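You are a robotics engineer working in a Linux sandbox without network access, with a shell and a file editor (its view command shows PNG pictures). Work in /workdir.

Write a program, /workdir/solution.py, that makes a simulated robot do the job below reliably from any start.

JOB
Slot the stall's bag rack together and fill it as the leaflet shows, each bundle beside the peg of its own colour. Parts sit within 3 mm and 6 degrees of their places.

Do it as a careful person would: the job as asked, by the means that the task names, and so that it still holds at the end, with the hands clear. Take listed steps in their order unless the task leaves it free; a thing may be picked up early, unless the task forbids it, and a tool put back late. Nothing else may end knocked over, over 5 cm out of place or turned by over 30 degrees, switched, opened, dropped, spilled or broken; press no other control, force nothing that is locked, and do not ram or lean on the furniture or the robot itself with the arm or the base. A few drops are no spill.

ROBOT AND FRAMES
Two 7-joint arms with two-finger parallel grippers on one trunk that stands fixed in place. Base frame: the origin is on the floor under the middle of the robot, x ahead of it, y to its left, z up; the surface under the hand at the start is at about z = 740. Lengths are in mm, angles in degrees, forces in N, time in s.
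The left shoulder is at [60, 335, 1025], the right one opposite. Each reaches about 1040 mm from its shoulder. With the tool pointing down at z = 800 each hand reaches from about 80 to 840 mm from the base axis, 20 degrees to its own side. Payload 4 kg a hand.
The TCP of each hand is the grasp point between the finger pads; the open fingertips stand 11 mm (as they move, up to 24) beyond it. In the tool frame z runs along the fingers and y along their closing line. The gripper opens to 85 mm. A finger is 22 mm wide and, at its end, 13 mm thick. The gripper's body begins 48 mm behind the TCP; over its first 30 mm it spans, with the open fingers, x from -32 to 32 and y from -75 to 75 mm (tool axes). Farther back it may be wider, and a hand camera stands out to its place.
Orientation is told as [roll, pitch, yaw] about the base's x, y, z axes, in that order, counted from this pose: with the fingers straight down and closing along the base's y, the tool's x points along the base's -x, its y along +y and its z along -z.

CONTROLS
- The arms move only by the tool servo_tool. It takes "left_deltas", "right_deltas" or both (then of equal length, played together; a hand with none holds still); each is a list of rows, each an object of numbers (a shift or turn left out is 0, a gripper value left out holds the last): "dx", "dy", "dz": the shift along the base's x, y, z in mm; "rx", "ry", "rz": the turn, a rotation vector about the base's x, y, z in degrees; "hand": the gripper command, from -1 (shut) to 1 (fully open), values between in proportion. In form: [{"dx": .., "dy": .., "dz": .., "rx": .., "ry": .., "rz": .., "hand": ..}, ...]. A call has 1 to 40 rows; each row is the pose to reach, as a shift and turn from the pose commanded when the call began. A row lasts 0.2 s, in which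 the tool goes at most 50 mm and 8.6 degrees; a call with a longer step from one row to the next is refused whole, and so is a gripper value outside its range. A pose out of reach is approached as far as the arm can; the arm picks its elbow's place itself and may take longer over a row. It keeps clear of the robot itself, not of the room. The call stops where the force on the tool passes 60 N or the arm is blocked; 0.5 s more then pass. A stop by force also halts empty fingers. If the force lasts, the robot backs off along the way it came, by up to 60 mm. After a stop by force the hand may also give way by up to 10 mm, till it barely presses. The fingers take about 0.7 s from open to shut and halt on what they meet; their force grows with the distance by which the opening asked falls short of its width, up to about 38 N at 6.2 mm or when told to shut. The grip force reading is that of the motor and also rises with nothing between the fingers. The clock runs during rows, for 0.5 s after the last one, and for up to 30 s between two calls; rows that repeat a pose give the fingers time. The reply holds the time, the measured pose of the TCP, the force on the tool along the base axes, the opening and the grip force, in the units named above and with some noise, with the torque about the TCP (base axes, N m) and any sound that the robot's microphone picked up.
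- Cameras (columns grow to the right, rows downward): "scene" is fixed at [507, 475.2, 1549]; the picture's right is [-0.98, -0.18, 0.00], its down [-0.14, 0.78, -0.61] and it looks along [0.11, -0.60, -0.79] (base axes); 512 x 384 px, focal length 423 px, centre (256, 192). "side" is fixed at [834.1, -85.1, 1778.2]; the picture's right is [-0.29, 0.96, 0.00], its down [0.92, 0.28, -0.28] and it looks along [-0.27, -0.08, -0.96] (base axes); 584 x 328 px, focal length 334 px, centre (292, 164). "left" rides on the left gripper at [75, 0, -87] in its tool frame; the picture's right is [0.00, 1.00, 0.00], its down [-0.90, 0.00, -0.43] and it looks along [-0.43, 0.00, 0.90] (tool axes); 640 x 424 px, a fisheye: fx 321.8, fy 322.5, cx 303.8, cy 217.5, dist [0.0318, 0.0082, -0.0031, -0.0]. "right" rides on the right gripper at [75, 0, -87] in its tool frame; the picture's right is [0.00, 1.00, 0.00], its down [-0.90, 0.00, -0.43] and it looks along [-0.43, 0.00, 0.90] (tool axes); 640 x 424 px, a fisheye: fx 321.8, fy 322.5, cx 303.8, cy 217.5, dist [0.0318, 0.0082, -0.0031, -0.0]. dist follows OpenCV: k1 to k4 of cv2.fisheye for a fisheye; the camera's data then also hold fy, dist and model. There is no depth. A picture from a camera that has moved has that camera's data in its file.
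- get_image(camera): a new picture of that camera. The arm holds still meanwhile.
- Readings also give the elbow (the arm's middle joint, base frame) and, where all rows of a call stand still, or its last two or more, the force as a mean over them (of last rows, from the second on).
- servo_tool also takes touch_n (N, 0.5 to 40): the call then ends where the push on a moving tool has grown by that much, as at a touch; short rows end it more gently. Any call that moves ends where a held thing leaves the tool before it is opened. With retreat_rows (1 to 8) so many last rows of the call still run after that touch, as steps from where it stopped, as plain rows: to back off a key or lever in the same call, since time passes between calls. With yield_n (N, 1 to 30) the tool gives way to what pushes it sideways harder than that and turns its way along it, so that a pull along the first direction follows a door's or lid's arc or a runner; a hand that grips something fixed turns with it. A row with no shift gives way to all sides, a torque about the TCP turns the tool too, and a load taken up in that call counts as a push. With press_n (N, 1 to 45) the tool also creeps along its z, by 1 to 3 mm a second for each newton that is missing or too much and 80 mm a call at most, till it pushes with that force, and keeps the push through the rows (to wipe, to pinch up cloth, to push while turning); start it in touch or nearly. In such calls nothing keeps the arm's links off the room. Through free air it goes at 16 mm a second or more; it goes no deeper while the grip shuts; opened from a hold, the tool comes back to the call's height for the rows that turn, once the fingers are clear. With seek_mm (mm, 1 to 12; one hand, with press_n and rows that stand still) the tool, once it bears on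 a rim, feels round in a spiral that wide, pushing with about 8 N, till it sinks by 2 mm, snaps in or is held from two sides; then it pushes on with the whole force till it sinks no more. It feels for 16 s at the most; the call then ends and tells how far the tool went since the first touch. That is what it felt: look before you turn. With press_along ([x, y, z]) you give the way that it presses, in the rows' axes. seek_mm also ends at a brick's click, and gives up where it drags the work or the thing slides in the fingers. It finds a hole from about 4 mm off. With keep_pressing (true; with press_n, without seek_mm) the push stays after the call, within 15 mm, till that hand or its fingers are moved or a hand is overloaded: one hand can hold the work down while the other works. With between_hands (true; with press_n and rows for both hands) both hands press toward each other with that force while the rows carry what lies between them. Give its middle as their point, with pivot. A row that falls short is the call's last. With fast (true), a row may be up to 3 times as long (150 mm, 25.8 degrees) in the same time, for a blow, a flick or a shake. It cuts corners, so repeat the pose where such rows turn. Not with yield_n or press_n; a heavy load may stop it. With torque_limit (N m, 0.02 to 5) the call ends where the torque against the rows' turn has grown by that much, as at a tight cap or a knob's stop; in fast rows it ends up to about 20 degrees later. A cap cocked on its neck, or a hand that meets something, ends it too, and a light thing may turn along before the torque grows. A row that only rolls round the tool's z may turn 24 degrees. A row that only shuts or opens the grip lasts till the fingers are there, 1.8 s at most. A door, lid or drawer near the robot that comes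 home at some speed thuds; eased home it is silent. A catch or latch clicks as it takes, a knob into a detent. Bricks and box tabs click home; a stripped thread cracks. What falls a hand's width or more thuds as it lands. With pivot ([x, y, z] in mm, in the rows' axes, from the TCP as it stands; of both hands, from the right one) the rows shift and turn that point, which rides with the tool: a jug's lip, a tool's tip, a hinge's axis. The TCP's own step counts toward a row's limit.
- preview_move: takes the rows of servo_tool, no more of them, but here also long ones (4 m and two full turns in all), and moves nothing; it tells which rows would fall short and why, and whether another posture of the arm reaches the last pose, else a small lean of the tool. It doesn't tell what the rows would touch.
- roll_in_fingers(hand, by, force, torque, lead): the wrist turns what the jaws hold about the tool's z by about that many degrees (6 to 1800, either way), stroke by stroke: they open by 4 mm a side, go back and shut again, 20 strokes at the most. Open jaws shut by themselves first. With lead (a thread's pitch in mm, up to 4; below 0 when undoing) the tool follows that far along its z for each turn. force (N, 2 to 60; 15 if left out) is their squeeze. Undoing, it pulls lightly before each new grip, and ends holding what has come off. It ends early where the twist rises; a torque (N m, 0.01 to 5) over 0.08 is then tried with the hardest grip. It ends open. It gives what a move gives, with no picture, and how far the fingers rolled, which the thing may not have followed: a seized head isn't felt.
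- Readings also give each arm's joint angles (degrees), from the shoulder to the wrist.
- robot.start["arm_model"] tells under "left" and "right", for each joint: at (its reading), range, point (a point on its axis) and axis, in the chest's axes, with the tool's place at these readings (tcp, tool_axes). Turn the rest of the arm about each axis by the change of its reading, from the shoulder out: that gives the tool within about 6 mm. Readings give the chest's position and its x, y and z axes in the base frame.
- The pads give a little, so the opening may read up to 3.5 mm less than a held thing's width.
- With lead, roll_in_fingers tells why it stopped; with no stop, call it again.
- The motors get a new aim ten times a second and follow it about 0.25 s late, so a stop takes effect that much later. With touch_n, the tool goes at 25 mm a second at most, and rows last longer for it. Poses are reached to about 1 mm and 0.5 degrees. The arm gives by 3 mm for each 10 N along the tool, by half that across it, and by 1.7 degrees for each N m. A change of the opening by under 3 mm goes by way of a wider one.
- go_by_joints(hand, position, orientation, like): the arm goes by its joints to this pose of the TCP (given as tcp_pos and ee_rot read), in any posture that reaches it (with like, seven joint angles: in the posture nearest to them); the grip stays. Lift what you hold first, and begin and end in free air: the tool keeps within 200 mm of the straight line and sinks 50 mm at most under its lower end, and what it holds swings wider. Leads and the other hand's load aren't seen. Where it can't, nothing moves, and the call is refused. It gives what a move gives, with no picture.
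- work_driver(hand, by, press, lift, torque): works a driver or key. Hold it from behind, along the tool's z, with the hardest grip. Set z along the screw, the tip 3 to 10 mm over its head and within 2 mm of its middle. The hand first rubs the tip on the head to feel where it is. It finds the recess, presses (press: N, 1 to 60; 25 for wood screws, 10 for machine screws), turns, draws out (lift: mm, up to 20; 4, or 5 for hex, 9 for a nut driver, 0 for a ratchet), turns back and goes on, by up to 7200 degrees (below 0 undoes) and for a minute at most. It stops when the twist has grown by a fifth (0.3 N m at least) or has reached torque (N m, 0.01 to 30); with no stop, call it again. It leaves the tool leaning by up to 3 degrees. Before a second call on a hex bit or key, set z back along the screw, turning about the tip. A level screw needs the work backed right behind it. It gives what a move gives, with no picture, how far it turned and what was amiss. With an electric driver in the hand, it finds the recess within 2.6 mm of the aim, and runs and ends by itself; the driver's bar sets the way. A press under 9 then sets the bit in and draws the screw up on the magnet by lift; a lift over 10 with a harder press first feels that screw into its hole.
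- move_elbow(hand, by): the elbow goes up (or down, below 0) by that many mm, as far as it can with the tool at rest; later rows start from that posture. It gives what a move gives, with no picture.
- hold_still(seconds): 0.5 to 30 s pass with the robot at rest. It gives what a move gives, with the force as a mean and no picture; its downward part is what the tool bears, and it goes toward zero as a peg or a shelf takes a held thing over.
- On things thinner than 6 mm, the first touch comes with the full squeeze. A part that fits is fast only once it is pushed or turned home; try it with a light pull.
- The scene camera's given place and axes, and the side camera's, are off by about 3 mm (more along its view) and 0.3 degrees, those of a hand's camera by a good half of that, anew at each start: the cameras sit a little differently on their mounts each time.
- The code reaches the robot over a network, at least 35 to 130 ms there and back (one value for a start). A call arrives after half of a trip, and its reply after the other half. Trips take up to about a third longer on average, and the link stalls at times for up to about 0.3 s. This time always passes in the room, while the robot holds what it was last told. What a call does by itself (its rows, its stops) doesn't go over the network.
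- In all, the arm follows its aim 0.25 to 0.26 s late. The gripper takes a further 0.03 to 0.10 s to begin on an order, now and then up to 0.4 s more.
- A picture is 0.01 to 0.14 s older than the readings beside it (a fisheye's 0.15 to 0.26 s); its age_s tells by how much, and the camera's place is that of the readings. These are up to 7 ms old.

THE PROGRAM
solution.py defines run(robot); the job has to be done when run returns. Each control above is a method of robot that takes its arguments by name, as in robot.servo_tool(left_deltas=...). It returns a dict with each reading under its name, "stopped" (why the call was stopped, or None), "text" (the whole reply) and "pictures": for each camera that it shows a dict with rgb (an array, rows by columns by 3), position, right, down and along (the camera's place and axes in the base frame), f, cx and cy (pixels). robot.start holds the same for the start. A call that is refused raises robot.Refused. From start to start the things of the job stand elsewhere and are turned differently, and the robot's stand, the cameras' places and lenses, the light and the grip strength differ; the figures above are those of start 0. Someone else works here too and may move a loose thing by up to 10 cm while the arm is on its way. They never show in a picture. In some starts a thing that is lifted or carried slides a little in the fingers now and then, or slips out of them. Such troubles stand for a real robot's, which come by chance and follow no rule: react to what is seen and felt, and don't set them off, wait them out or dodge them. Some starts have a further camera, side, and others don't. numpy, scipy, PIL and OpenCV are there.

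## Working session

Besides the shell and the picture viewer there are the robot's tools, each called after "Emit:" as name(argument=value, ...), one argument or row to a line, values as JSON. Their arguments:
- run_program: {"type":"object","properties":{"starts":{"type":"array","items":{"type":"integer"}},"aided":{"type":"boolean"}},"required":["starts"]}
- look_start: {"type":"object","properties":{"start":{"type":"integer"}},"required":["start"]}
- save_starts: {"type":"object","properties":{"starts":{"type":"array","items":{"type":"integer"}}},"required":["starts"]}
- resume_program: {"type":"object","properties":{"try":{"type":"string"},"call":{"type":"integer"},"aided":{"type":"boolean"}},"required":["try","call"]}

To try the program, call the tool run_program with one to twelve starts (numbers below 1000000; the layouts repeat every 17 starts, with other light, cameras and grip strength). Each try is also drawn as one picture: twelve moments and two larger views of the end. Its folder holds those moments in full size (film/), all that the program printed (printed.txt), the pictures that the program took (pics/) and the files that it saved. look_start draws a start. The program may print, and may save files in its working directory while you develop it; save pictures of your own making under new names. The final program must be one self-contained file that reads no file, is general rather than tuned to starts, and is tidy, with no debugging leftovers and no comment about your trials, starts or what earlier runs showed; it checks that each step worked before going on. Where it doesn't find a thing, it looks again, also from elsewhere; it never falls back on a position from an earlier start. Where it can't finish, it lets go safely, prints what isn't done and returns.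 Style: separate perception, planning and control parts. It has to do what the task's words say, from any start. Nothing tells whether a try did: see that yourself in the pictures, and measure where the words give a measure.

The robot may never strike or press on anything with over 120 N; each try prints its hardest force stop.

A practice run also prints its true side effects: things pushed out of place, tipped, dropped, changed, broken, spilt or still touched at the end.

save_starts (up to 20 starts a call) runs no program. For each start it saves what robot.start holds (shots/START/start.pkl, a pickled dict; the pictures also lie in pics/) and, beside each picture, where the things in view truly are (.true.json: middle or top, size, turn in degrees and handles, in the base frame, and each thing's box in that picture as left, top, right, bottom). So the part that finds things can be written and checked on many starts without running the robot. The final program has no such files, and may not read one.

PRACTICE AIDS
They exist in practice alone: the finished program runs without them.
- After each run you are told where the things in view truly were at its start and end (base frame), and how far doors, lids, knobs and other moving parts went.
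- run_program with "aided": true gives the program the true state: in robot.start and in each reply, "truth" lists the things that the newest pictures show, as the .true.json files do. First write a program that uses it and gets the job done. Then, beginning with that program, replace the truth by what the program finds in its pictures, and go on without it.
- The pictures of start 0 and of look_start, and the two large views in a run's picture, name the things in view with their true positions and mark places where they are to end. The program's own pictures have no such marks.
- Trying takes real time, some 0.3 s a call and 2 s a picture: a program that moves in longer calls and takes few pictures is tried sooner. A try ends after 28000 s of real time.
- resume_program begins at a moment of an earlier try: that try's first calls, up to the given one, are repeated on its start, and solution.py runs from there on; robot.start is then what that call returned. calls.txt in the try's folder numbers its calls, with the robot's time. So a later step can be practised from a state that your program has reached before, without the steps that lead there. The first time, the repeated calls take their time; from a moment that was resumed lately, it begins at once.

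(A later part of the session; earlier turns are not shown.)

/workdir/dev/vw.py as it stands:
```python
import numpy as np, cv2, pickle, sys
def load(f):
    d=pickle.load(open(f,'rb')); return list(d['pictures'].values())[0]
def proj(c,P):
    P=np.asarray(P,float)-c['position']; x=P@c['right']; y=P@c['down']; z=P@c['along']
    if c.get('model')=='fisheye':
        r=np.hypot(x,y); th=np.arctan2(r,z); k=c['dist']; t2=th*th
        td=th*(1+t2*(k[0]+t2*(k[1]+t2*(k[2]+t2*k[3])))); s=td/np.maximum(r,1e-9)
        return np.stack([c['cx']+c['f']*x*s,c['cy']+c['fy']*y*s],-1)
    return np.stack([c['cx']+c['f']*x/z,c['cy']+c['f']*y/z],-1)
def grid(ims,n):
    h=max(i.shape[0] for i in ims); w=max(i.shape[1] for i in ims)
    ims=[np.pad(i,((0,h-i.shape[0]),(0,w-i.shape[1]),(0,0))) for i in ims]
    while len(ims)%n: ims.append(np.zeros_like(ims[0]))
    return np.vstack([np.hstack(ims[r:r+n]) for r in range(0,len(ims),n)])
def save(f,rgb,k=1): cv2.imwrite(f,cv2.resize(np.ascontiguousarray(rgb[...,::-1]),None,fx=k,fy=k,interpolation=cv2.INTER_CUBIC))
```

View /workdir/v/a.png

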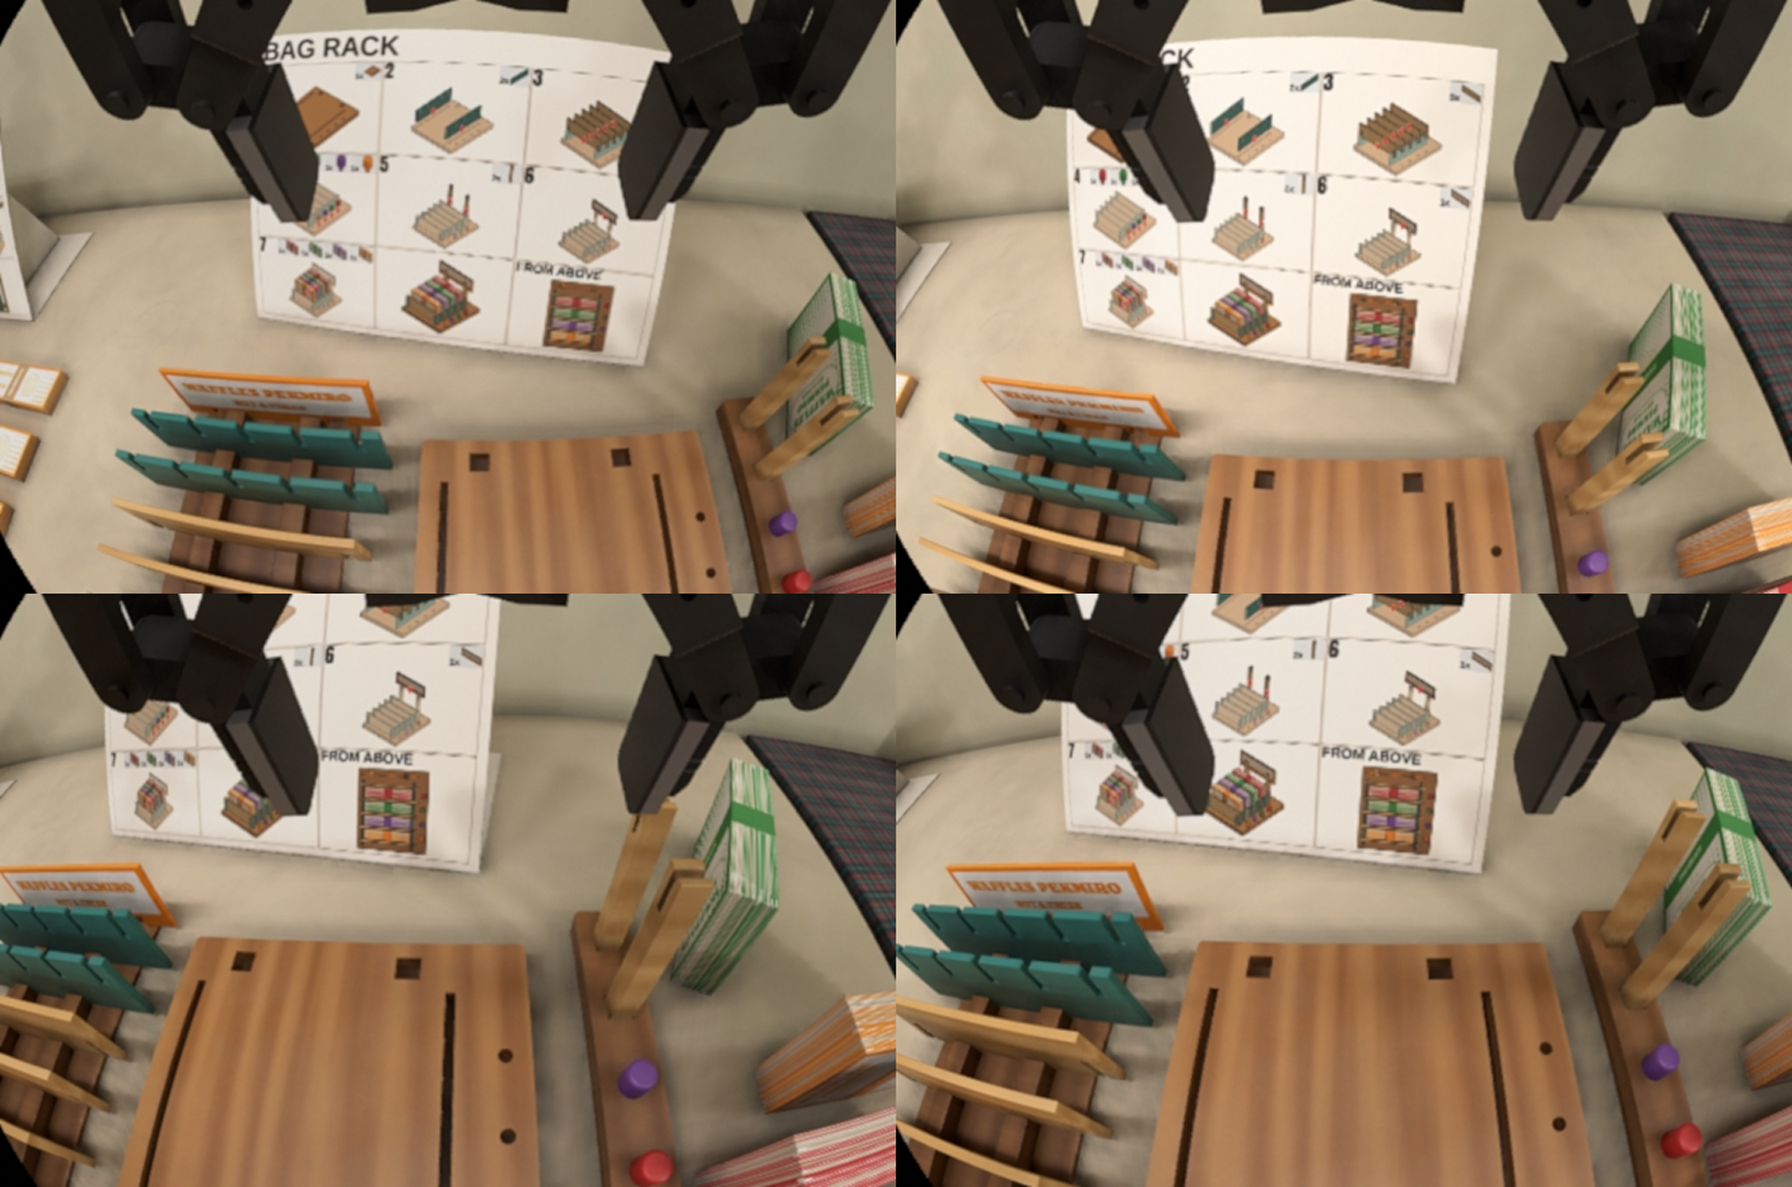

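View /workdir/v/b.png

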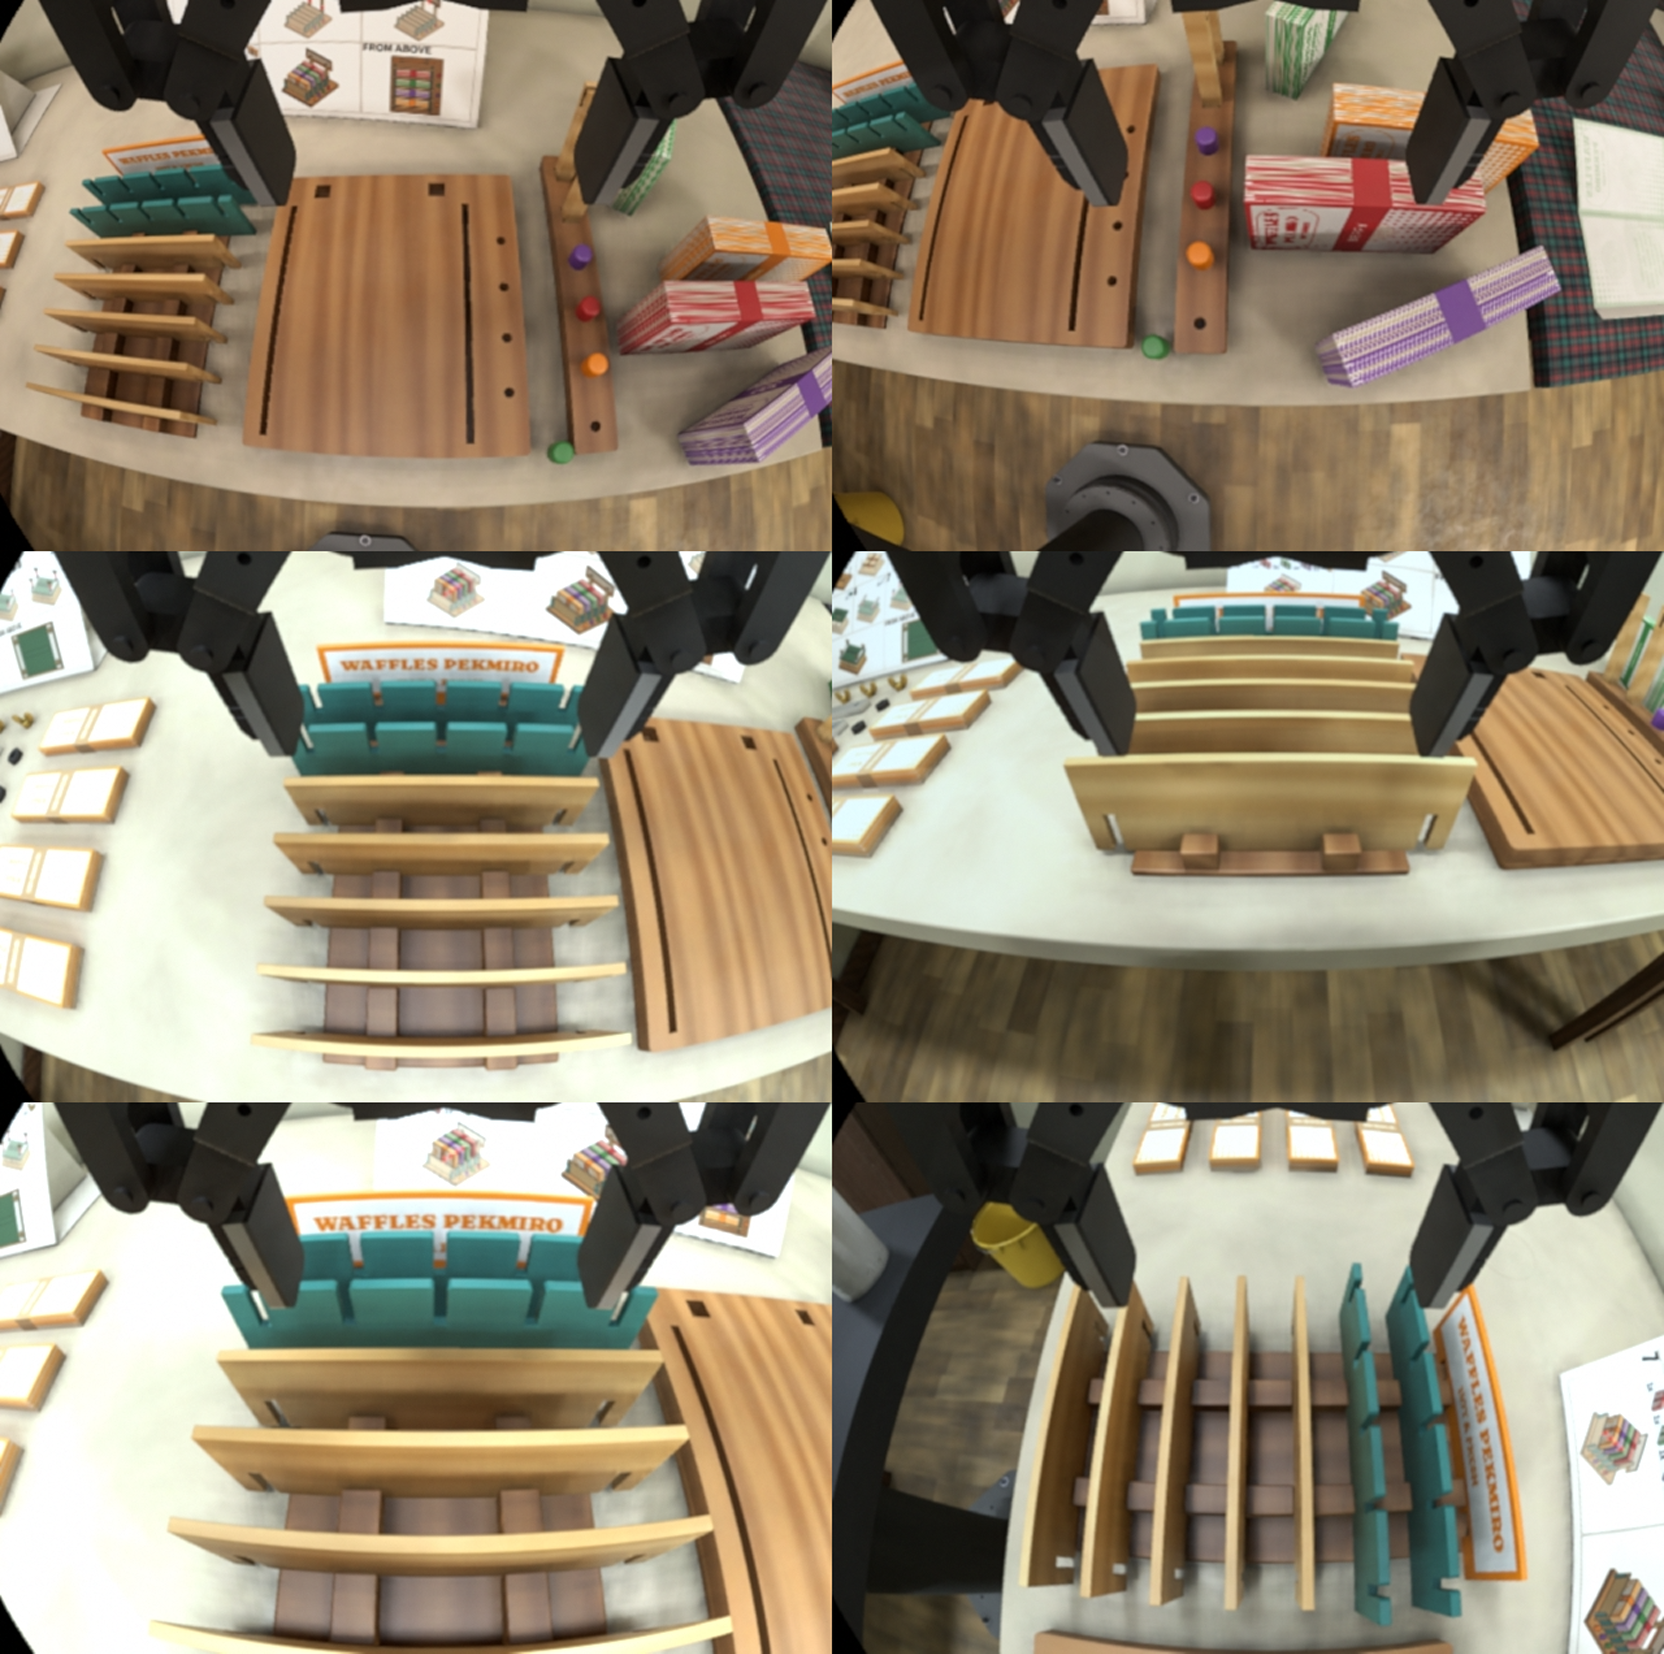

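```bash
cd /workdir; cat > dev/lib0.py <<'E'
import numpy as np, cv2, pickle, json, time
from scipy.spatial.transform import Rotation as Rot
R0=np.diag([-1.,1,-1])
def RPY(r,p,y): return Rot.from_euler('xyz',[r,p,y],degrees=True).as_matrix()@R0
class Arm:
    def __init__(s,robot,side):
        s.robot=robot; s.side=side; s.last=robot.start
        s.p=np.array(robot.start[side+'_tcp_pos'],float); s.e=np.array(robot.start[side+'_ee_rot'],float)
    def meas(s): return np.array(s.last[s.side+'_tcp_pos']),np.array(s.last[s.side+'_ee_rot'])
    def go(s,p,e=None,hand=None,step=45,hold=0,**kw):
        p=np.array(p,float); e=s.e if e is None else np.array(e,float)
        d=p-s.p; de=e-s.e
        n=max(1,int(np.ceil(max(np.linalg.norm(d)/step,np.linalg.norm(de)/8))))
        rows=[]
        for i in list(range(1,n+1))+[n]*hold:
            rv=Rot.from_matrix(RPY(*(s.e+de*i/n))@RPY(*s.e).T).as_rotvec(degrees=True)
            r=dict(zip(('dx','dy','dz','rx','ry','rz'),map(float,np.r_[d*i/n,rv])))
            if hand is not None: r['hand']=hand
            rows.append(r)
        s.last=s.robot.servo_tool(**{s.side+'_deltas':rows},**kw)
        mp,me=s.meas(); me[2]+=360*round((e[2]-me[2])/360)
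        if s.last['stopped'] or np.linalg.norm(mp-p)>6:
            print('STOP',p,e,s.last['stopped'],s.last['text'][-400:]); s.p,s.e=mp,me
        else: s.p,s.e=p,e
        return s.last
    def snap(s,name,cam=None,n=4):
        rs=[s.robot.hold_still(seconds=0.5) for i in range(n)]
        r=s.robot.get_image(camera=cam or s.side)
        r['reads']=rs; r['cmd']=(s.p,s.e); r['last']=s.last
        pickle.dump(r,open(name+'.pkl','wb'))
        return r
E
cat dev/lib0.py > solution.py; cat >> solution.py <<'E'
def run(robot):
    L=Arm(robot,'left'); R=Arm(robot,'right')
    t0=time.time()
    r=L.go([450,400,1060],[0,0,60])
    r=R.go([560,-200,1000],[0,0,90])
    for i in range(10):
        r=robot.hold_still(seconds=0.5); print(r['right_tcp_pos'],r['right_ee_rot'],r['right_wrist_force'],r['right_ft_torque'],r['right_joint angles'],r['left_tcp_pos'],r['left_ee_rot'])
    print(time.time()-t0)
    r=robot.preview_move(right_deltas=[dict(dx=100),dict(dx=400),dict(dx=0,rz=-140)]); print(r)
    k=0
    for p,e in [([600,-138,930],[0,0,20]),([580,-120,930],[0,0,90]),([550,-138,930],[0,0,180]),([580,-160,930],[0,0,270]),
                ([580,-230,830],[0,0,270]),([520,-190,820],[0,0,180]),([600,-190,820],[0,0,180]),([640,-110,820],[0,0,180]),([520,-90,830],[0,0,180]),([600,-140,830],[0,0,90]),([680,-130,830],[0,0,90]),([500,-140,830],[0,0,90]),
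                ([560,-140,900],[0,-25,90]),([580,-140,900],[0,20,90]),([580,-140,900],[20,0,150]),([580,-140,900],[-20,0,150])]:
        R.go(p,e); r=R.snap(f'rb{k}'); k+=1
        q=r['reads'][-1]; print(p,e,R.last['right_tcp_pos'],q['right_tcp_pos'],q['right_ee_rot'],q['right_joint angles'])
    print(time.time()-t0)
    R.go([560,-140,960],[0,0,180])
    R.go([560,-320,960],[0,0,180]); R.snap('bar0')
    R.go([670,-320,930],[0,0,180]); R.snap('bar1')
    R.go([600,-200,930],[0,0,270]); 
    R.go([680,-290,920],[0,-30,270]); R.snap('bar2')
    R.go([500,-220,930],[0,-30,270]);
    R.go([480,-260,800],[0,-35,270]); R.snap('bar3')
    R.go([500,-220,950],[0,0,270]);
    R.go([500,-400,1000],[0,0,180]);
    k=0
    for p,e in [([560,-60,930],[0,0,90]),([500,-100,930],[0,0,180]),([520,-100,930],[0,0,270]),([560,-60,830],[0,0,180])]:
        L.go(p,e); r=L.snap(f'lb{k}'); k+=1
        q=r['reads'][-1]; print(p,e,q['left_tcp_pos'],q['left_ee_rot'],q['left_joint angles'])
    L.go([560,-60,930]);k=0
    for p,e in [([580,125,930],[0,0,180]),([700,125,880],[0,0,180]),([680,100,860],[0,0,90]),([500,100,860],[0,0,90]),([600,150,860],[0,0,270]),([600,170,860],[0,-30,270])]:
        L.go(p,e); r=L.snap(f'ls{k}'); k+=1
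        q=r['reads'][-1]; print(p,e,q['left_tcp_pos'],q['left_ee_rot'],q['left_joint angles'])
    # gripper shape: left looks at right
    L.go([500,250,1000],[0,0,270])
    L.go([500,60,1010],[0,-60,270])
    for yaw in (180,270):
      for h in (1,0.1,-0.55,-0.86):
        R.go([500,-160,960],[0,0,yaw],hand=h,hold=4); L.snap(f'g{yaw}_{h}',n=1)
    R.go([500,-160,960],[0,0,90]);L.snap(f'g90',n=1)
    print(time.time()-t0)
E
```

```text
(no output)
```

Emit:
run_program(
  starts=[0],
)

```text
start 0: the program ran to its end; ended at 260 s after 228 calls; force stops 0; side effects: none; picture: runs/003_start0/film.png
truly, at the start (base frame, mm): rack base middle [581.0, -138.0, 751.0], turned -90.0 degrees; cross wall middle [460.0, 125.0, 778.0], turned -90.0 degrees; cross wall middle [500.0, 125.0, 778.0], turned -90.0 degrees; cross wall middle [540.0, 125.0, 778.0], turned -90.0 degrees; cross wall middle [580.0, 125.0, 778.0], turned -90.0 degrees; cross wall middle [620.0, 125.0, 778.0], turned -90.0 degrees; slotted side middle [660.0, 125.0, 780.0], turned -90.0 degrees; slotted side middle [700.0, 125.0, 780.0], turned -90.0 degrees; stall sign middle [742.0, 125.0, 781.0], turned -90.0 degrees; sign post middle [671.0, -320.0, 816.0], turned -90.0 degrees; sign post middle [723.0, -320.0, 816.0], turned -90.0 degrees; orange bag bundle middle [604.0, -501.0, 791.0], turned -93.0 degrees; orange marker peg middle [515.0, -320.0, 763.0], turned -90.0 degrees; purple bag bundle middle [460.0, -493.0, 791.0], turned -70.0 degrees; purple marker peg middle [619.0, -320.0, 763.0], turned -90.0 degrees; green bag bundle middle [764.0, -421.0, 791.0], turned -26.0 degrees
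truly, at the end (base frame, mm): rack base middle [581.0, -138.0, 751.0], turned -90.0 degrees; cross wall middle [460.0, 125.0, 778.0], turned -90.0 degrees; cross wall middle [500.0, 125.0, 778.0], turned -90.0 degrees; cross wall middle [540.0, 125.0, 778.0], turned -90.0 degrees; cross wall middle [580.0, 125.0, 778.0], turned -90.0 degrees; cross wall middle [620.0, 125.0, 778.0], turned -90.0 degrees; slotted side middle [660.0, 125.0, 780.0], turned -90.0 degrees; slotted side middle [700.0, 125.0, 780.0], turned -90.0 degrees; stall sign middle [742.0, 125.0, 781.0], turned -90.0 degrees; sign post middle [671.0, -320.0, 816.0], turned -90.0 degrees; sign post middle [723.0, -320.0, 816.0], turned -90.0 degrees; orange bag bundle middle [604.0, -501.0, 791.0], turned -93.0 degrees; orange marker peg middle [515.0, -320.0, 763.0], turned -90.0 degrees; purple bag bundle middle [460.0, -493.0, 791.0], turned -70.0 degrees; purple marker peg middle [619.0, -320.0, 763.0], turned -90.0 degrees; green bag bundle middle [764.0, -421.0, 791.0], turned -26.0 degrees
.0] [602.0, -192.0, 820.3] [0.1, -0.1, -179.9] [27.7, 47.8, 24.4, 80.4, -21.5, 56.3, 1.6]
[640, -110, 820] [0, 0, 180] [641.2, -110.9, 819.3] [641.6, -110.9, 820.6] [0.2, 0.0, -179.9] [31.4, 55.2, 24.1, 63.5, -21.6, 65.3, -7.7]
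[520, -90, 830] [0, 0, 180] [521.8, -88.8, 830.6] [521.6, -89.0, 830.5] [0.2, 0.0, -179.9] [42.5, 43.0, 25.2, 88.7, -21.1, 53.1, -10.4]
[600, -140, 830] [0, 0, 90] [599.9, -140.6, 829.5] [600.0, -140.6, 829.6] [0.1, -0.1, 90.1] [42.5, 53.9, 46.9, 76.7, -40.2, 66.4, -81.5]
[680, -130, 830] [0, 0, 90] [681.4, -128.3, 831.8] [681.4, -128.5, 831.4] [0.1, -0.1, 90.1] [33.9, 62.6, 45.3, 52.8, -40.4, 77.4, -88.3]
[500, -140, 830] [0, 0, 90] [501.8, -139.9, 828.9] [501.9, -139.8, 829.1] [0.1, -0.1, 90.1] [52.5, 44.9, 48.3, 97.9, -39.7, 55.9, -78.9]
[560, -140, 900] [0, -25, 90] [560.9, -139.7, 898.6] [560.9, -139.7, 898.7] [0.2, -24.9, 90.0] [29.2, 40.2, 37.6, 90.2, -53.0, 68.8, -62.4]
[580, -140, 900] [0, 20, 90] [582.1, -140.9, 899.9] [581.9, -140.5, 899.6] [0.1, 19.7, 89.8] [53.2, 55.4, 55.6, 66.6, -24.0, 80.0, -96.6]
[580, -140, 900] [20, 0, 150] [581.4, -139.8, 899.4] [581.3, -139.5, 899.9] [19.9, -0.1, 150.0] [39.7, 55.9, 36.3, 53.6, -15.1, 91.5, -42.0]
[580, -140, 900] [-20, 0, 150] [580.9, -140.9, 899.1] [580.9, -140.7, 899.0] [-19.8, -0.2, 149.9] [27.1, 33.9, 23.9, 94.4, -39.8, 48.4, -12.9]
68.26008987426758
[560, -60, 930] [0, 0, 90] [560.7, -58.9, 928.7] [-0.3, -0.1, 89.8] [33.4, 50.8, -11.8, 49.7, 9.5, 79.9, 47.7]
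[500, -100, 930] [0, 0, 180] [499.6, -99.9, 928.7] [0.0, 0.0, 179.8] [47.2, 47.1, 6.9, 56.2, -5.2, 76.9, -41.1]
[520, -100, 930] [0, 0, 270] [520.6, -99.0, 929.1] [0.0, 0.0, -90.1] [53.4, 50.8, 27.3, 51.7, -21.0, 81.4, -122.0]
[560, -60, 830] [0, 0, 180] [560.3, -59.9, 829.8] [-0.2, -0.1, 179.9] [40.5, 55.3, 6.4, 58.0, -5.7, 67.1, -34.6]
[580, 125, 930] [0, 0, 180] [579.5, 124.9, 930.8] [-0.1, -0.1, 179.9] [25.6, 39.0, 7.9, 71.8, -5.1, 69.7, -17.6]
[700, 125, 880] [0, 0, 180] [699.5, 124.6, 881.2] [-0.2, 0.0, 179.9] [20.0, 59.2, 7.7, 39.9, -6.5, 81.3, -15.0]
[680, 100, 860] [0, 0, 90] [680.3, 99.9, 858.7] [-0.3, 0.1, 90.2] [17.0, 58.3, -9.6, 46.7, 8.5, 75.3, 65.7]
[500, 100, 860] [0, 0, 90] [500.8, 101.1, 861.0] [-0.2, 0.1, 90.2] [20.3, 36.9, -11.4, 91.7, 8.8, 52.0, 55.0]
[600, 150, 860] [0, 0, 270] [600.5, 151.2, 860.8] [0.0, -0.1, -89.9] [36.9, 47.9, 36.2, 76.0, -29.0, 65.1, -87.8]
[600, 170, 860] [0, -30, 270] [600.0, 170.0, 860.2] [-0.3, -29.8, -90.0] [11.9, 45.5, 19.8, 84.4, -49.8, 64.9, -59.8]
154.50827956199646
```

```bash
cd /workdir; cut -c1-600 runs/003_start0/printed.txt
```

```text
[562.3, -199.7, 999.8] [0.3, -0.2, 89.9] [0.7, 0.2, 0.1] [0.04, -0.01, -0.02] [39.7, 35.3, 46.4, 74.7, -25.4, 80.6, -84.7] [451.0, 399.7, 1060.2] [-0.3, 0.0, 60.1]
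[562.3, -199.7, 999.7] [0.3, -0.2, 89.9] [-0.9, 0.1, -0.1] [0.02, 0.0, -0.01] [39.7, 35.3, 46.4, 74.7, -25.4, 80.6, -84.7] [451.0, 399.7, 1060.2] [-0.3, 0.0, 60.1]
[562.3, -199.7, 999.8] [0.3, -0.2, 89.9] [1.0, 0.8, 1.1] [0.02, -0.01, 0.03] [39.7, 35.3, 46.4, 74.7, -25.4, 80.6, -84.7] [451.0, 399.7, 1060.2] [-0.3, 0.0, 60.1]
[562.3, -199.7, 999.7] [0.3, -0.2, 89.9] [0.2, 0.0, 0.0] [0.0, -0.01, 0.03] [39.7, 35.3, 46.4, 74.7, -25.4, 80.6, -84.7] [451.0, 399.7, 1060.2] [-0.3, 0.0, 60.1]
[562.3, -199.7, 999.7] [0.3, -0.2, 89.9] [-0.4, 0.4, 0.4] [0.0, -0.01, 0.0] [39.7, 35.3, 46.4, 74.7, -25.4, 80.6, -84.7] [451.0, 399.7, 1060.2] [-0.3, 0.0, 60.1]
[562.3, -199.7, 999.7] [0.3, -0.2, 89.9] [-0.7, -0.4, -0.6] [-0.02, 0.0, 0.02] [39.7, 35.3, 46.4, 74.7, -25.4, 80.6, -84.7] [451.0, 399.7, 1060.2] [-0.3, 0.0, 60.1]
[562.3, -199.7, 999.8] [0.3, -0.2, 89.9] [0.2, 0.1, -1.0] [0.0, 0.02, -0.02] [39.7, 35.3, 46.4, 74.7, -25.4, 80.6, -84.7] [451.0, 399.7, 1060.2] [-0.3, 0.0, 60.1]
[562.3, -199.7, 999.7] [0.3, -0.2, 89.9] [0.1, -0.2, 0.4] [-0.01, 0.03, 0.01] [39.7, 35.3, 46.4, 74.7, -25.4, 80.6, -84.7] [451.0, 399.7, 1060.2] [-0.3, 0.0, 60.1]
[562.3, -199.7, 999.8] [0.3, -0.2, 89.9] [0.9, -0.2, -0.6] [0.02, -0.01, 0.03] [39.7, 35.3, 46.4, 74.7, -25.4, 80.6, -84.7] [451.0, 399.7, 1060.2] [-0.3, 0.0, 60.1]
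[562.3, -199.7, 999.7] [0.3, -0.2, 89.9] [0.0, -0.7, 0.5] [0.02, 0.01, 0.0] [39.7, 35.3, 46.4, 74.7, -25.4, 80.6, -84.7] [451.0, 399.7, 1060.2] [-0.3, 0.0, 60.1]
6.659207105636597
{'stopped': None, 'text': 'right hand would fall short: row 2, 3 (row 2: joint 4 at its end (1 is at the shoulder); short by 235.0 mm and 0.0 degrees; another posture of the arm reaches the last pose)', 'right hand would fall short': 'row 2, 3 (row 2: joint 4 at its end (1 is at the shoulder); short by 235.0 mm and 0.0 degrees; another posture of the arm reaches the last pose)', 'pictures': {}}
[600, -138, 930] [0, 0, 20] [601.4, -136.7, 929.2] [601.3, -136.9, 929.4] [0.0, 0.0, 20.3] [46.0, 50.2, 58.7, 69.3, -41.6, 81.5, -151.8]
[580, -120, 930] [0, 0, 90] [580.2, -120.1, 929.7] [580.2, -120.1, 929.7] [0.3, -0.1, 89.9] [43.7, 44.3, 43.9, 72.0, -30.2, 75.4, -90.7]
[550, -138, 930] [0, 0, 180] [552.3, -138.6, 928.3] [552.6, -138.1, 928.3] [0.3, -0.2, 180.0] [34.3, 36.0, 22.4, 79.8, -13.7, 67.2, -10.4]
[580, -160, 930] [0, 0, 270] [583.2, -160.3, 928.9] [583.0, -160.1, 929.1] [0.3, -0.1, -90.1] [18.0, 37.6, 0.0, 74.6, 0.2, 67.6, 71.9]
[580, -230, 830] [0, 0, 270] [580.8, -228.9, 830.7] [580.8, -228.9, 831.1] [0.3, -0.1, -90.1] [11.3, 42.4, 0.7, 85.9, -0.5, 51.4, 79.5]
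[520, -190, 820] [0, 0, 180] [521.3, -189.9, 819.8] [521.3, -190.3, 819.4] [0.1, 0.0, -179.9] [32.9, 40.0, 25.1, 97.8, -21.7, 47.1, 2.1]
[600, -190, 820] [0, 0, 180] [602.5, -191.9, 820.0] [602.0, -192.0, 820.3] [0.1, -0.1, -179.9] [27.7, 47.8, 24.4, 80.4, -21.5, 56.3, 1.6]
[640, -110, 820] [0, 0, 180] [641.2, -110.9, 819.3] [641.6, -110.9, 820.6] [0.2, 0.0, -179.9] [31.4, 55.2, 24.1, 63.5, -21.6, 65.3, -7.7]
[520, -90, 830] [0, 0, 180] [521.8, -88.8, 830.6] [521.6, -89.0, 830.5] [0.2, 0.0, -179.9] [42.5, 43.0, 25.2, 88.7, -21.1, 53.1, -10.4]
[600, -140, 830] [0, 0, 90] [599.9, -140.6, 829.5] [600.0, -140.6, 829.6] [0.1, -0.1, 90.1] [42.5, 53.9, 46.9, 76.7, -40.2, 66.4, -81.5]
[680, -130, 830] [0, 0, 90] [681.4, -128.3, 831.8] [681.4, -128.5, 831.4] [0.1, -0.1, 90.1] [33.9, 62.6, 45.3, 52.8, -40.4, 77.4, -88.3]
[500, -140, 830] [0, 0, 90] [501.8, -139.9, 828.9] [501.9, -139.8, 829.1] [0.1, -0.1, 90.1] [52.5, 44.9, 48.3, 97.9, -39.7, 55.9, -78.9]
[560, -140, 900] [0, -25, 90] [560.9, -139.7, 898.6] [560.9, -139.7, 898.7] [0.2, -24.9, 90.0] [29.2, 40.2, 37.6, 90.2, -53.0, 68.8, -62.4]
[580, -140, 900] [0, 20, 90] [582.1, -140.9, 899.9] [581.9, -140.5, 899.6] [0.1, 19.7, 89.8] [53.2, 55.4, 55.6, 66.6, -24.0, 80.0, -96.6]
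[580, -140, 900] [20, 0, 150] [581.4, -139.8, 899.4] [581.3, -139.5, 899.9] [19.9, -0.1, 150.0] [39.7, 55.9, 36.3, 53.6, -15.1, 91.5, -42.0]
[580, -140, 900] [-20, 0, 150] [580.9, -140.9, 899.1] [580.9, -140.7, 899.0] [-19.8, -0.2, 149.9] [27.1, 33.9, 23.9, 94.4, -39.8, 48.4, -12.9]
68.26008987426758
[560, -60, 930] [0, 0, 90] [560.7, -58.9, 928.7] [-0.3, -0.1, 89.8] [33.4, 50.8, -11.8, 49.7, 9.5, 79.9, 47.7]
[500, -100, 930] [0, 0, 180] [499.6, -99.9, 928.7] [0.0, 0.0, 179.8] [47.2, 47.1, 6.9, 56.2, -5.2, 76.9, -41.1]
[520, -100, 930] [0, 0, 270] [520.6, -99.0, 929.1] [0.0, 0.0, -90.1] [53.4, 50.8, 27.3, 51.7, -21.0, 81.4, -122.0]
[560, -60, 830] [0, 0, 180] [560.3, -59.9, 829.8] [-0.2, -0.1, 179.9] [40.5, 55.3, 6.4, 58.0, -5.7, 67.1, -34.6]
[580, 125, 930] [0, 0, 180] [579.5, 124.9, 930.8] [-0.1, -0.1, 179.9] [25.6, 39.0, 7.9, 71.8, -5.1, 69.7, -17.6]
[700, 125, 880] [0, 0, 180] [699.5, 124.6, 881.2] [-0.2, 0.0, 179.9] [20.0, 59.2, 7.7, 39.9, -6.5, 81.3, -15.0]
[680, 100, 860] [0, 0, 90] [680.3, 99.9, 858.7] [-0.3, 0.1, 90.2] [17.0, 58.3, -9.6, 46.7, 8.5, 75.3, 65.7]
[500, 100, 860] [0, 0, 90] [500.8, 101.1, 861.0] [-0.2, 0.1, 90.2] [20.3, 36.9, -11.4, 91.7, 8.8, 52.0, 55.0]
[600, 150, 860] [0, 0, 270] [600.5, 151.2, 860.8] [0.0, -0.1, -89.9] [36.9, 47.9, 36.2, 76.0, -29.0, 65.1, -87.8]
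[600, 170, 860] [0, -30, 270] [600.0, 170.0, 860.2] [-0.3, -29.8, -90.0] [11.9, 45.5, 19.8, 84.4, -49.8, 64.9, -59.8]
154.50827956199646
```

```bash
cd /workdir; python3 -c "
import sys; sys.path.insert(0,'dev')
from vw import *
import pickle
names=['g180_1','g180_-0.86','g270_1','g270_0.1','g270_-0.86','g90']
for n in names:
    d=pickle.load(open(f'runs/003_start0/{n}.pkl','rb')); q=d['reads'][0]; print(n,q['right_width'],q['right_tcp_pos'],q['right_ee_rot'],d['pictures']['left']['position'],d['pictures']['left']['along'])
save('v/a.png',grid([load(f'runs/003_start0/{i}.pkl')['rgb'][::-1,::-1] for i in names],3),1)
save('v/b.png',grid([load(f'runs/003_start0/{i}.pkl')['rgb'][::-1,::-1] for i in ('bar1','bar2','bar3','rb5','ls1','ls2')],3),1)
"
```

```text
g180_1 85.3 [500.0, -158.6, 960.4] [-0.1, -0.1, 180.0] [500.9 174.7 988.5] [-0.0034 -0.9967 -0.0806]
g180_-0.86 6.3 [500.0, -158.6, 960.4] [-0.1, -0.1, 180.0] [500.9 174.7 988.5] [-0.0033 -0.9967 -0.0806]
g270_1 85.0 [501.8, -160.0, 959.7] [0.1, -0.3, -90.0] [500.9 174.7 988.5] [-0.0034 -0.9967 -0.0806]
g270_0.1 47.4 [501.8, -160.0, 959.7] [0.1, -0.3, -90.0] [500.9 174.7 988.5] [-0.0034 -0.9967 -0.0806]
g270_-0.86 6.2 [501.8, -160.0, 959.7] [0.1, -0.3, -90.0] [500.9 174.7 988.5] [-0.0034 -0.9967 -0.0806]
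g90 6.2 [502.1, -159.7, 959.8] [0.1, -0.3, 90.2] [500.9 174.8 988.6] [-0.0033 -0.9967 -0.0806]
```

View /workdir/v/a.png

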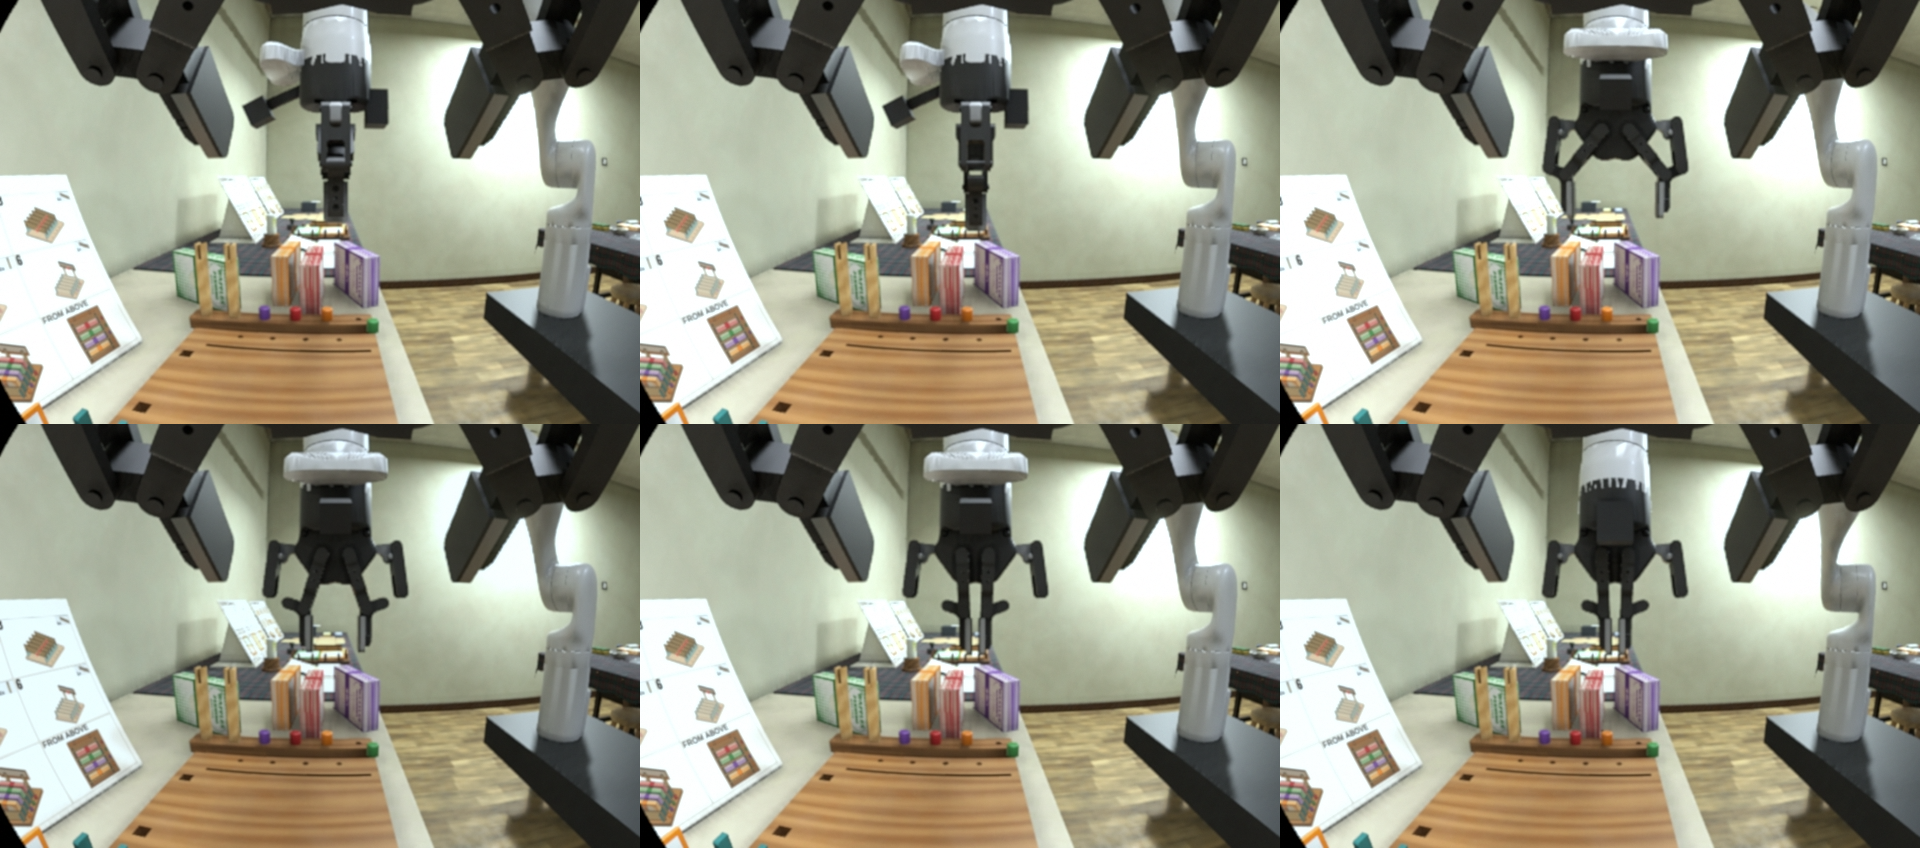

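View /workdir/v/b.png

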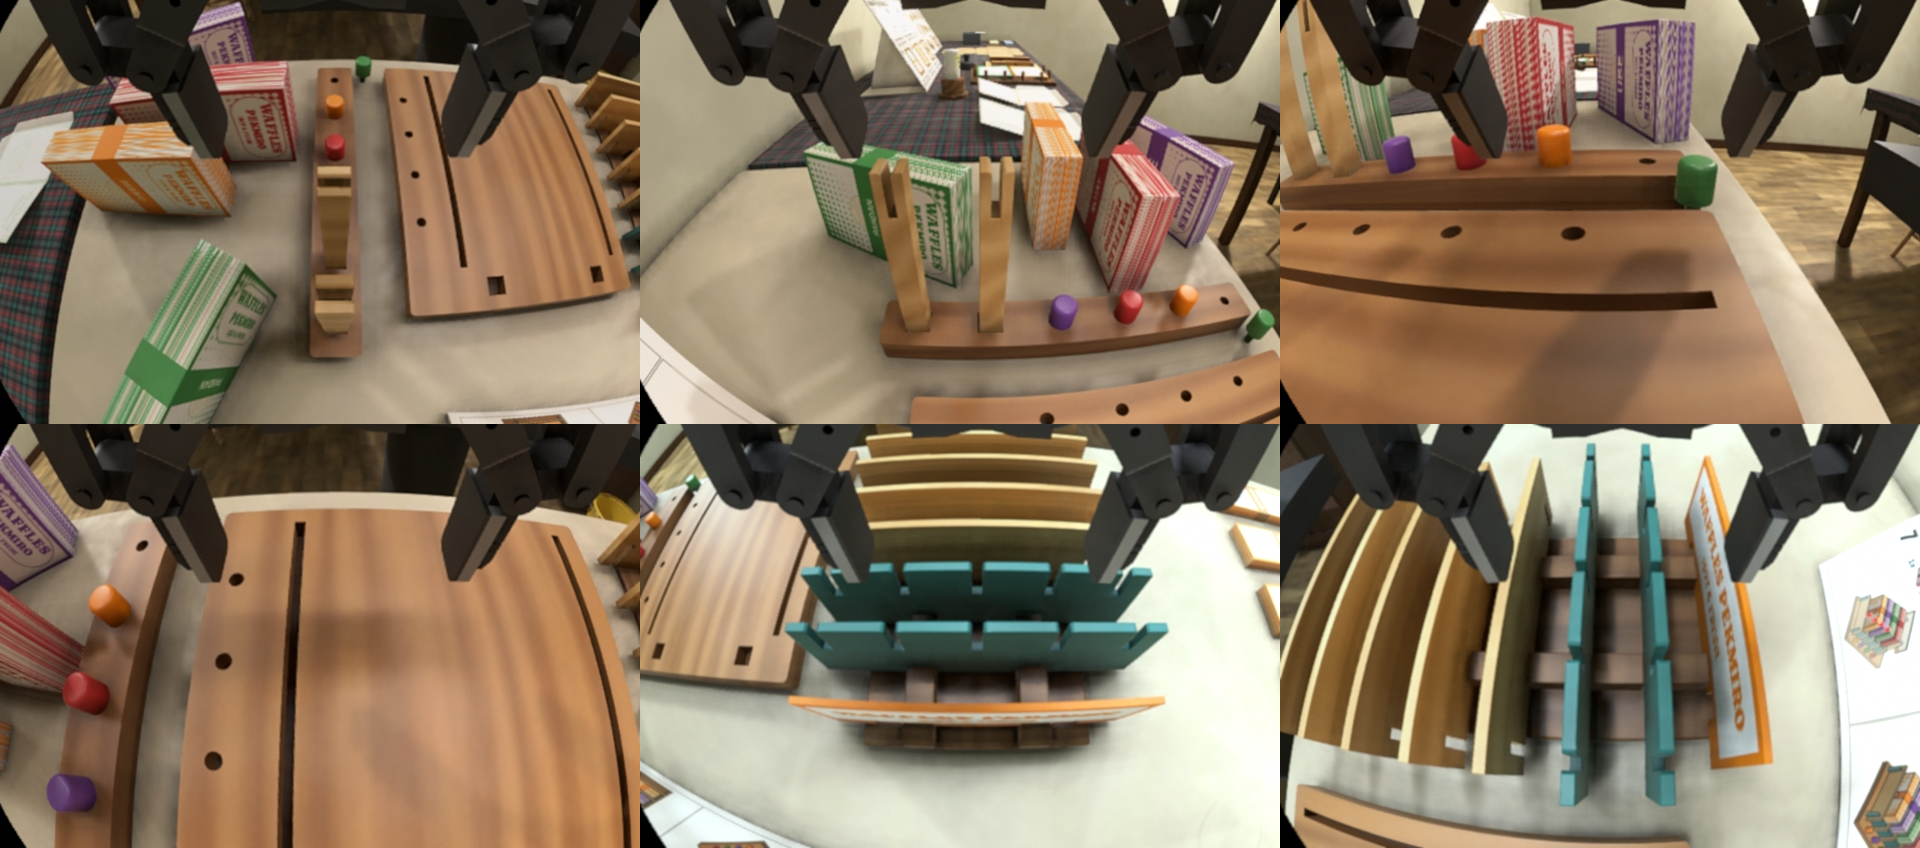

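```bash
cd /workdir; cat >> dev/vw.py <<'E'
def rect(c,O,U,V,ur,vr,s,gridmm=0,lab=20):
    u=np.arange(ur[0],ur[1],1/s); v=np.arange(vr[0],vr[1],1/s)
    P=np.asarray(O,float)+u[None,:,None]*np.asarray(U,float)+v[:,None,None]*np.asarray(V,float)
    q=proj(c,P).astype(np.float32)
    im=cv2.remap(c['rgb'],q[...,0],q[...,1],cv2.INTER_CUBIC)
    if gridmm:
        ov=im.copy()
        for a in range(int(np.ceil(ur[0]/gridmm)*gridmm),int(ur[1]),gridmm):
            x=int(round((a-ur[0])*s)); cv2.line(ov,(x,0),(x,im.shape[0]),(0,200,255),1)
        for a in range(int(np.ceil(vr[0]/gridmm)*gridmm),int(vr[1]),gridmm):
            y=int(round((a-vr[0])*s)); cv2.line(ov,(0,y),(im.shape[1],y),(0,200,255),1)
        im=cv2.addWeighted(im,.7,ov,.3,0)
        for a in range(int(np.ceil(ur[0]/lab)*lab),int(ur[1]),lab):
            cv2.putText(im,str(a),(int((a-ur[0])*s)-8,10),0,.35,(255,0,0),1)
        for a in range(int(np.ceil(vr[0]/lab)*lab),int(vr[1]),lab):
            cv2.putText(im,str(a),(0,int((a-vr[0])*s)+3),0,.35,(255,0,0),1)
    return im
E
python3 -c "
import sys; sys.path.insert(0,'dev')
from vw import *
import pickle
ims=[]
for n in ['g180_-0.86','g270_1','g270_0.1','g270_-0.86']:
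    d=pickle.load(open(f'runs/003_start0/{n}.pkl','rb')); q=d['reads'][0]; c=d['pictures']['left']
    c['rgb']=((c['rgb']/255.)**0.6*255).astype(np.uint8)
    ims.append(rect(c,q['right_tcp_pos'],[1,0,0],[0,0,-1],(-75,110) if n[1]=='1' else (-80,80),(-200,30),2.6,10))
save('v/a.png',np.hstack(ims),1)
"
```

```text
(no output)
```

View /workdir/v/a.png

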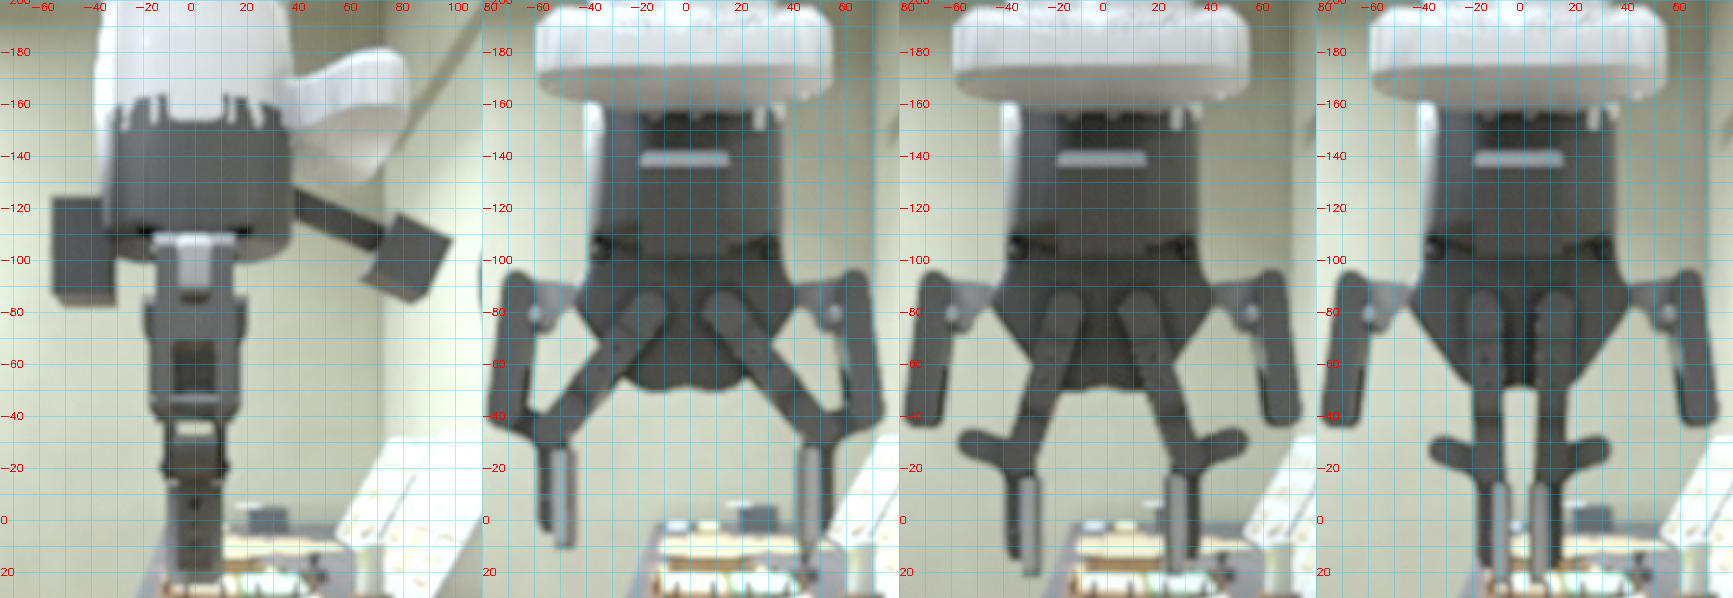

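```bash
cd /workdir; python3 -c "
import sys; sys.path.insert(0,'dev')
from vw import *
c=load('runs/003_start0/rb1.pkl')
a=rect(c,[581,-138,762],[0,-1,0],[-1,0,0],(-135,215),(-170,150),3,10)
c=load('runs/002_start0/st1.pkl')
b=rect(c,[457,125,746],[0,-1,0],[0,0,-1],(-120,120),(-75,10),3,10)
c=load('runs/003_start0/ls1.pkl')
d=rect(c,[703,125,746],[0,-1,0],[0,0,-1],(-120,120),(-75,10),3,10)
c=load('runs/003_start0/bar2.pkl')
e=rect(c,[671,-312,746],[-1,0,0],[0,0,-1],(-80,160),(-145,5),3,10)
save('v/a.png',np.hstack([a,np.vstack([b,d,e])[:a.shape[0]]]),1)
"
```

```text
(no output)
```

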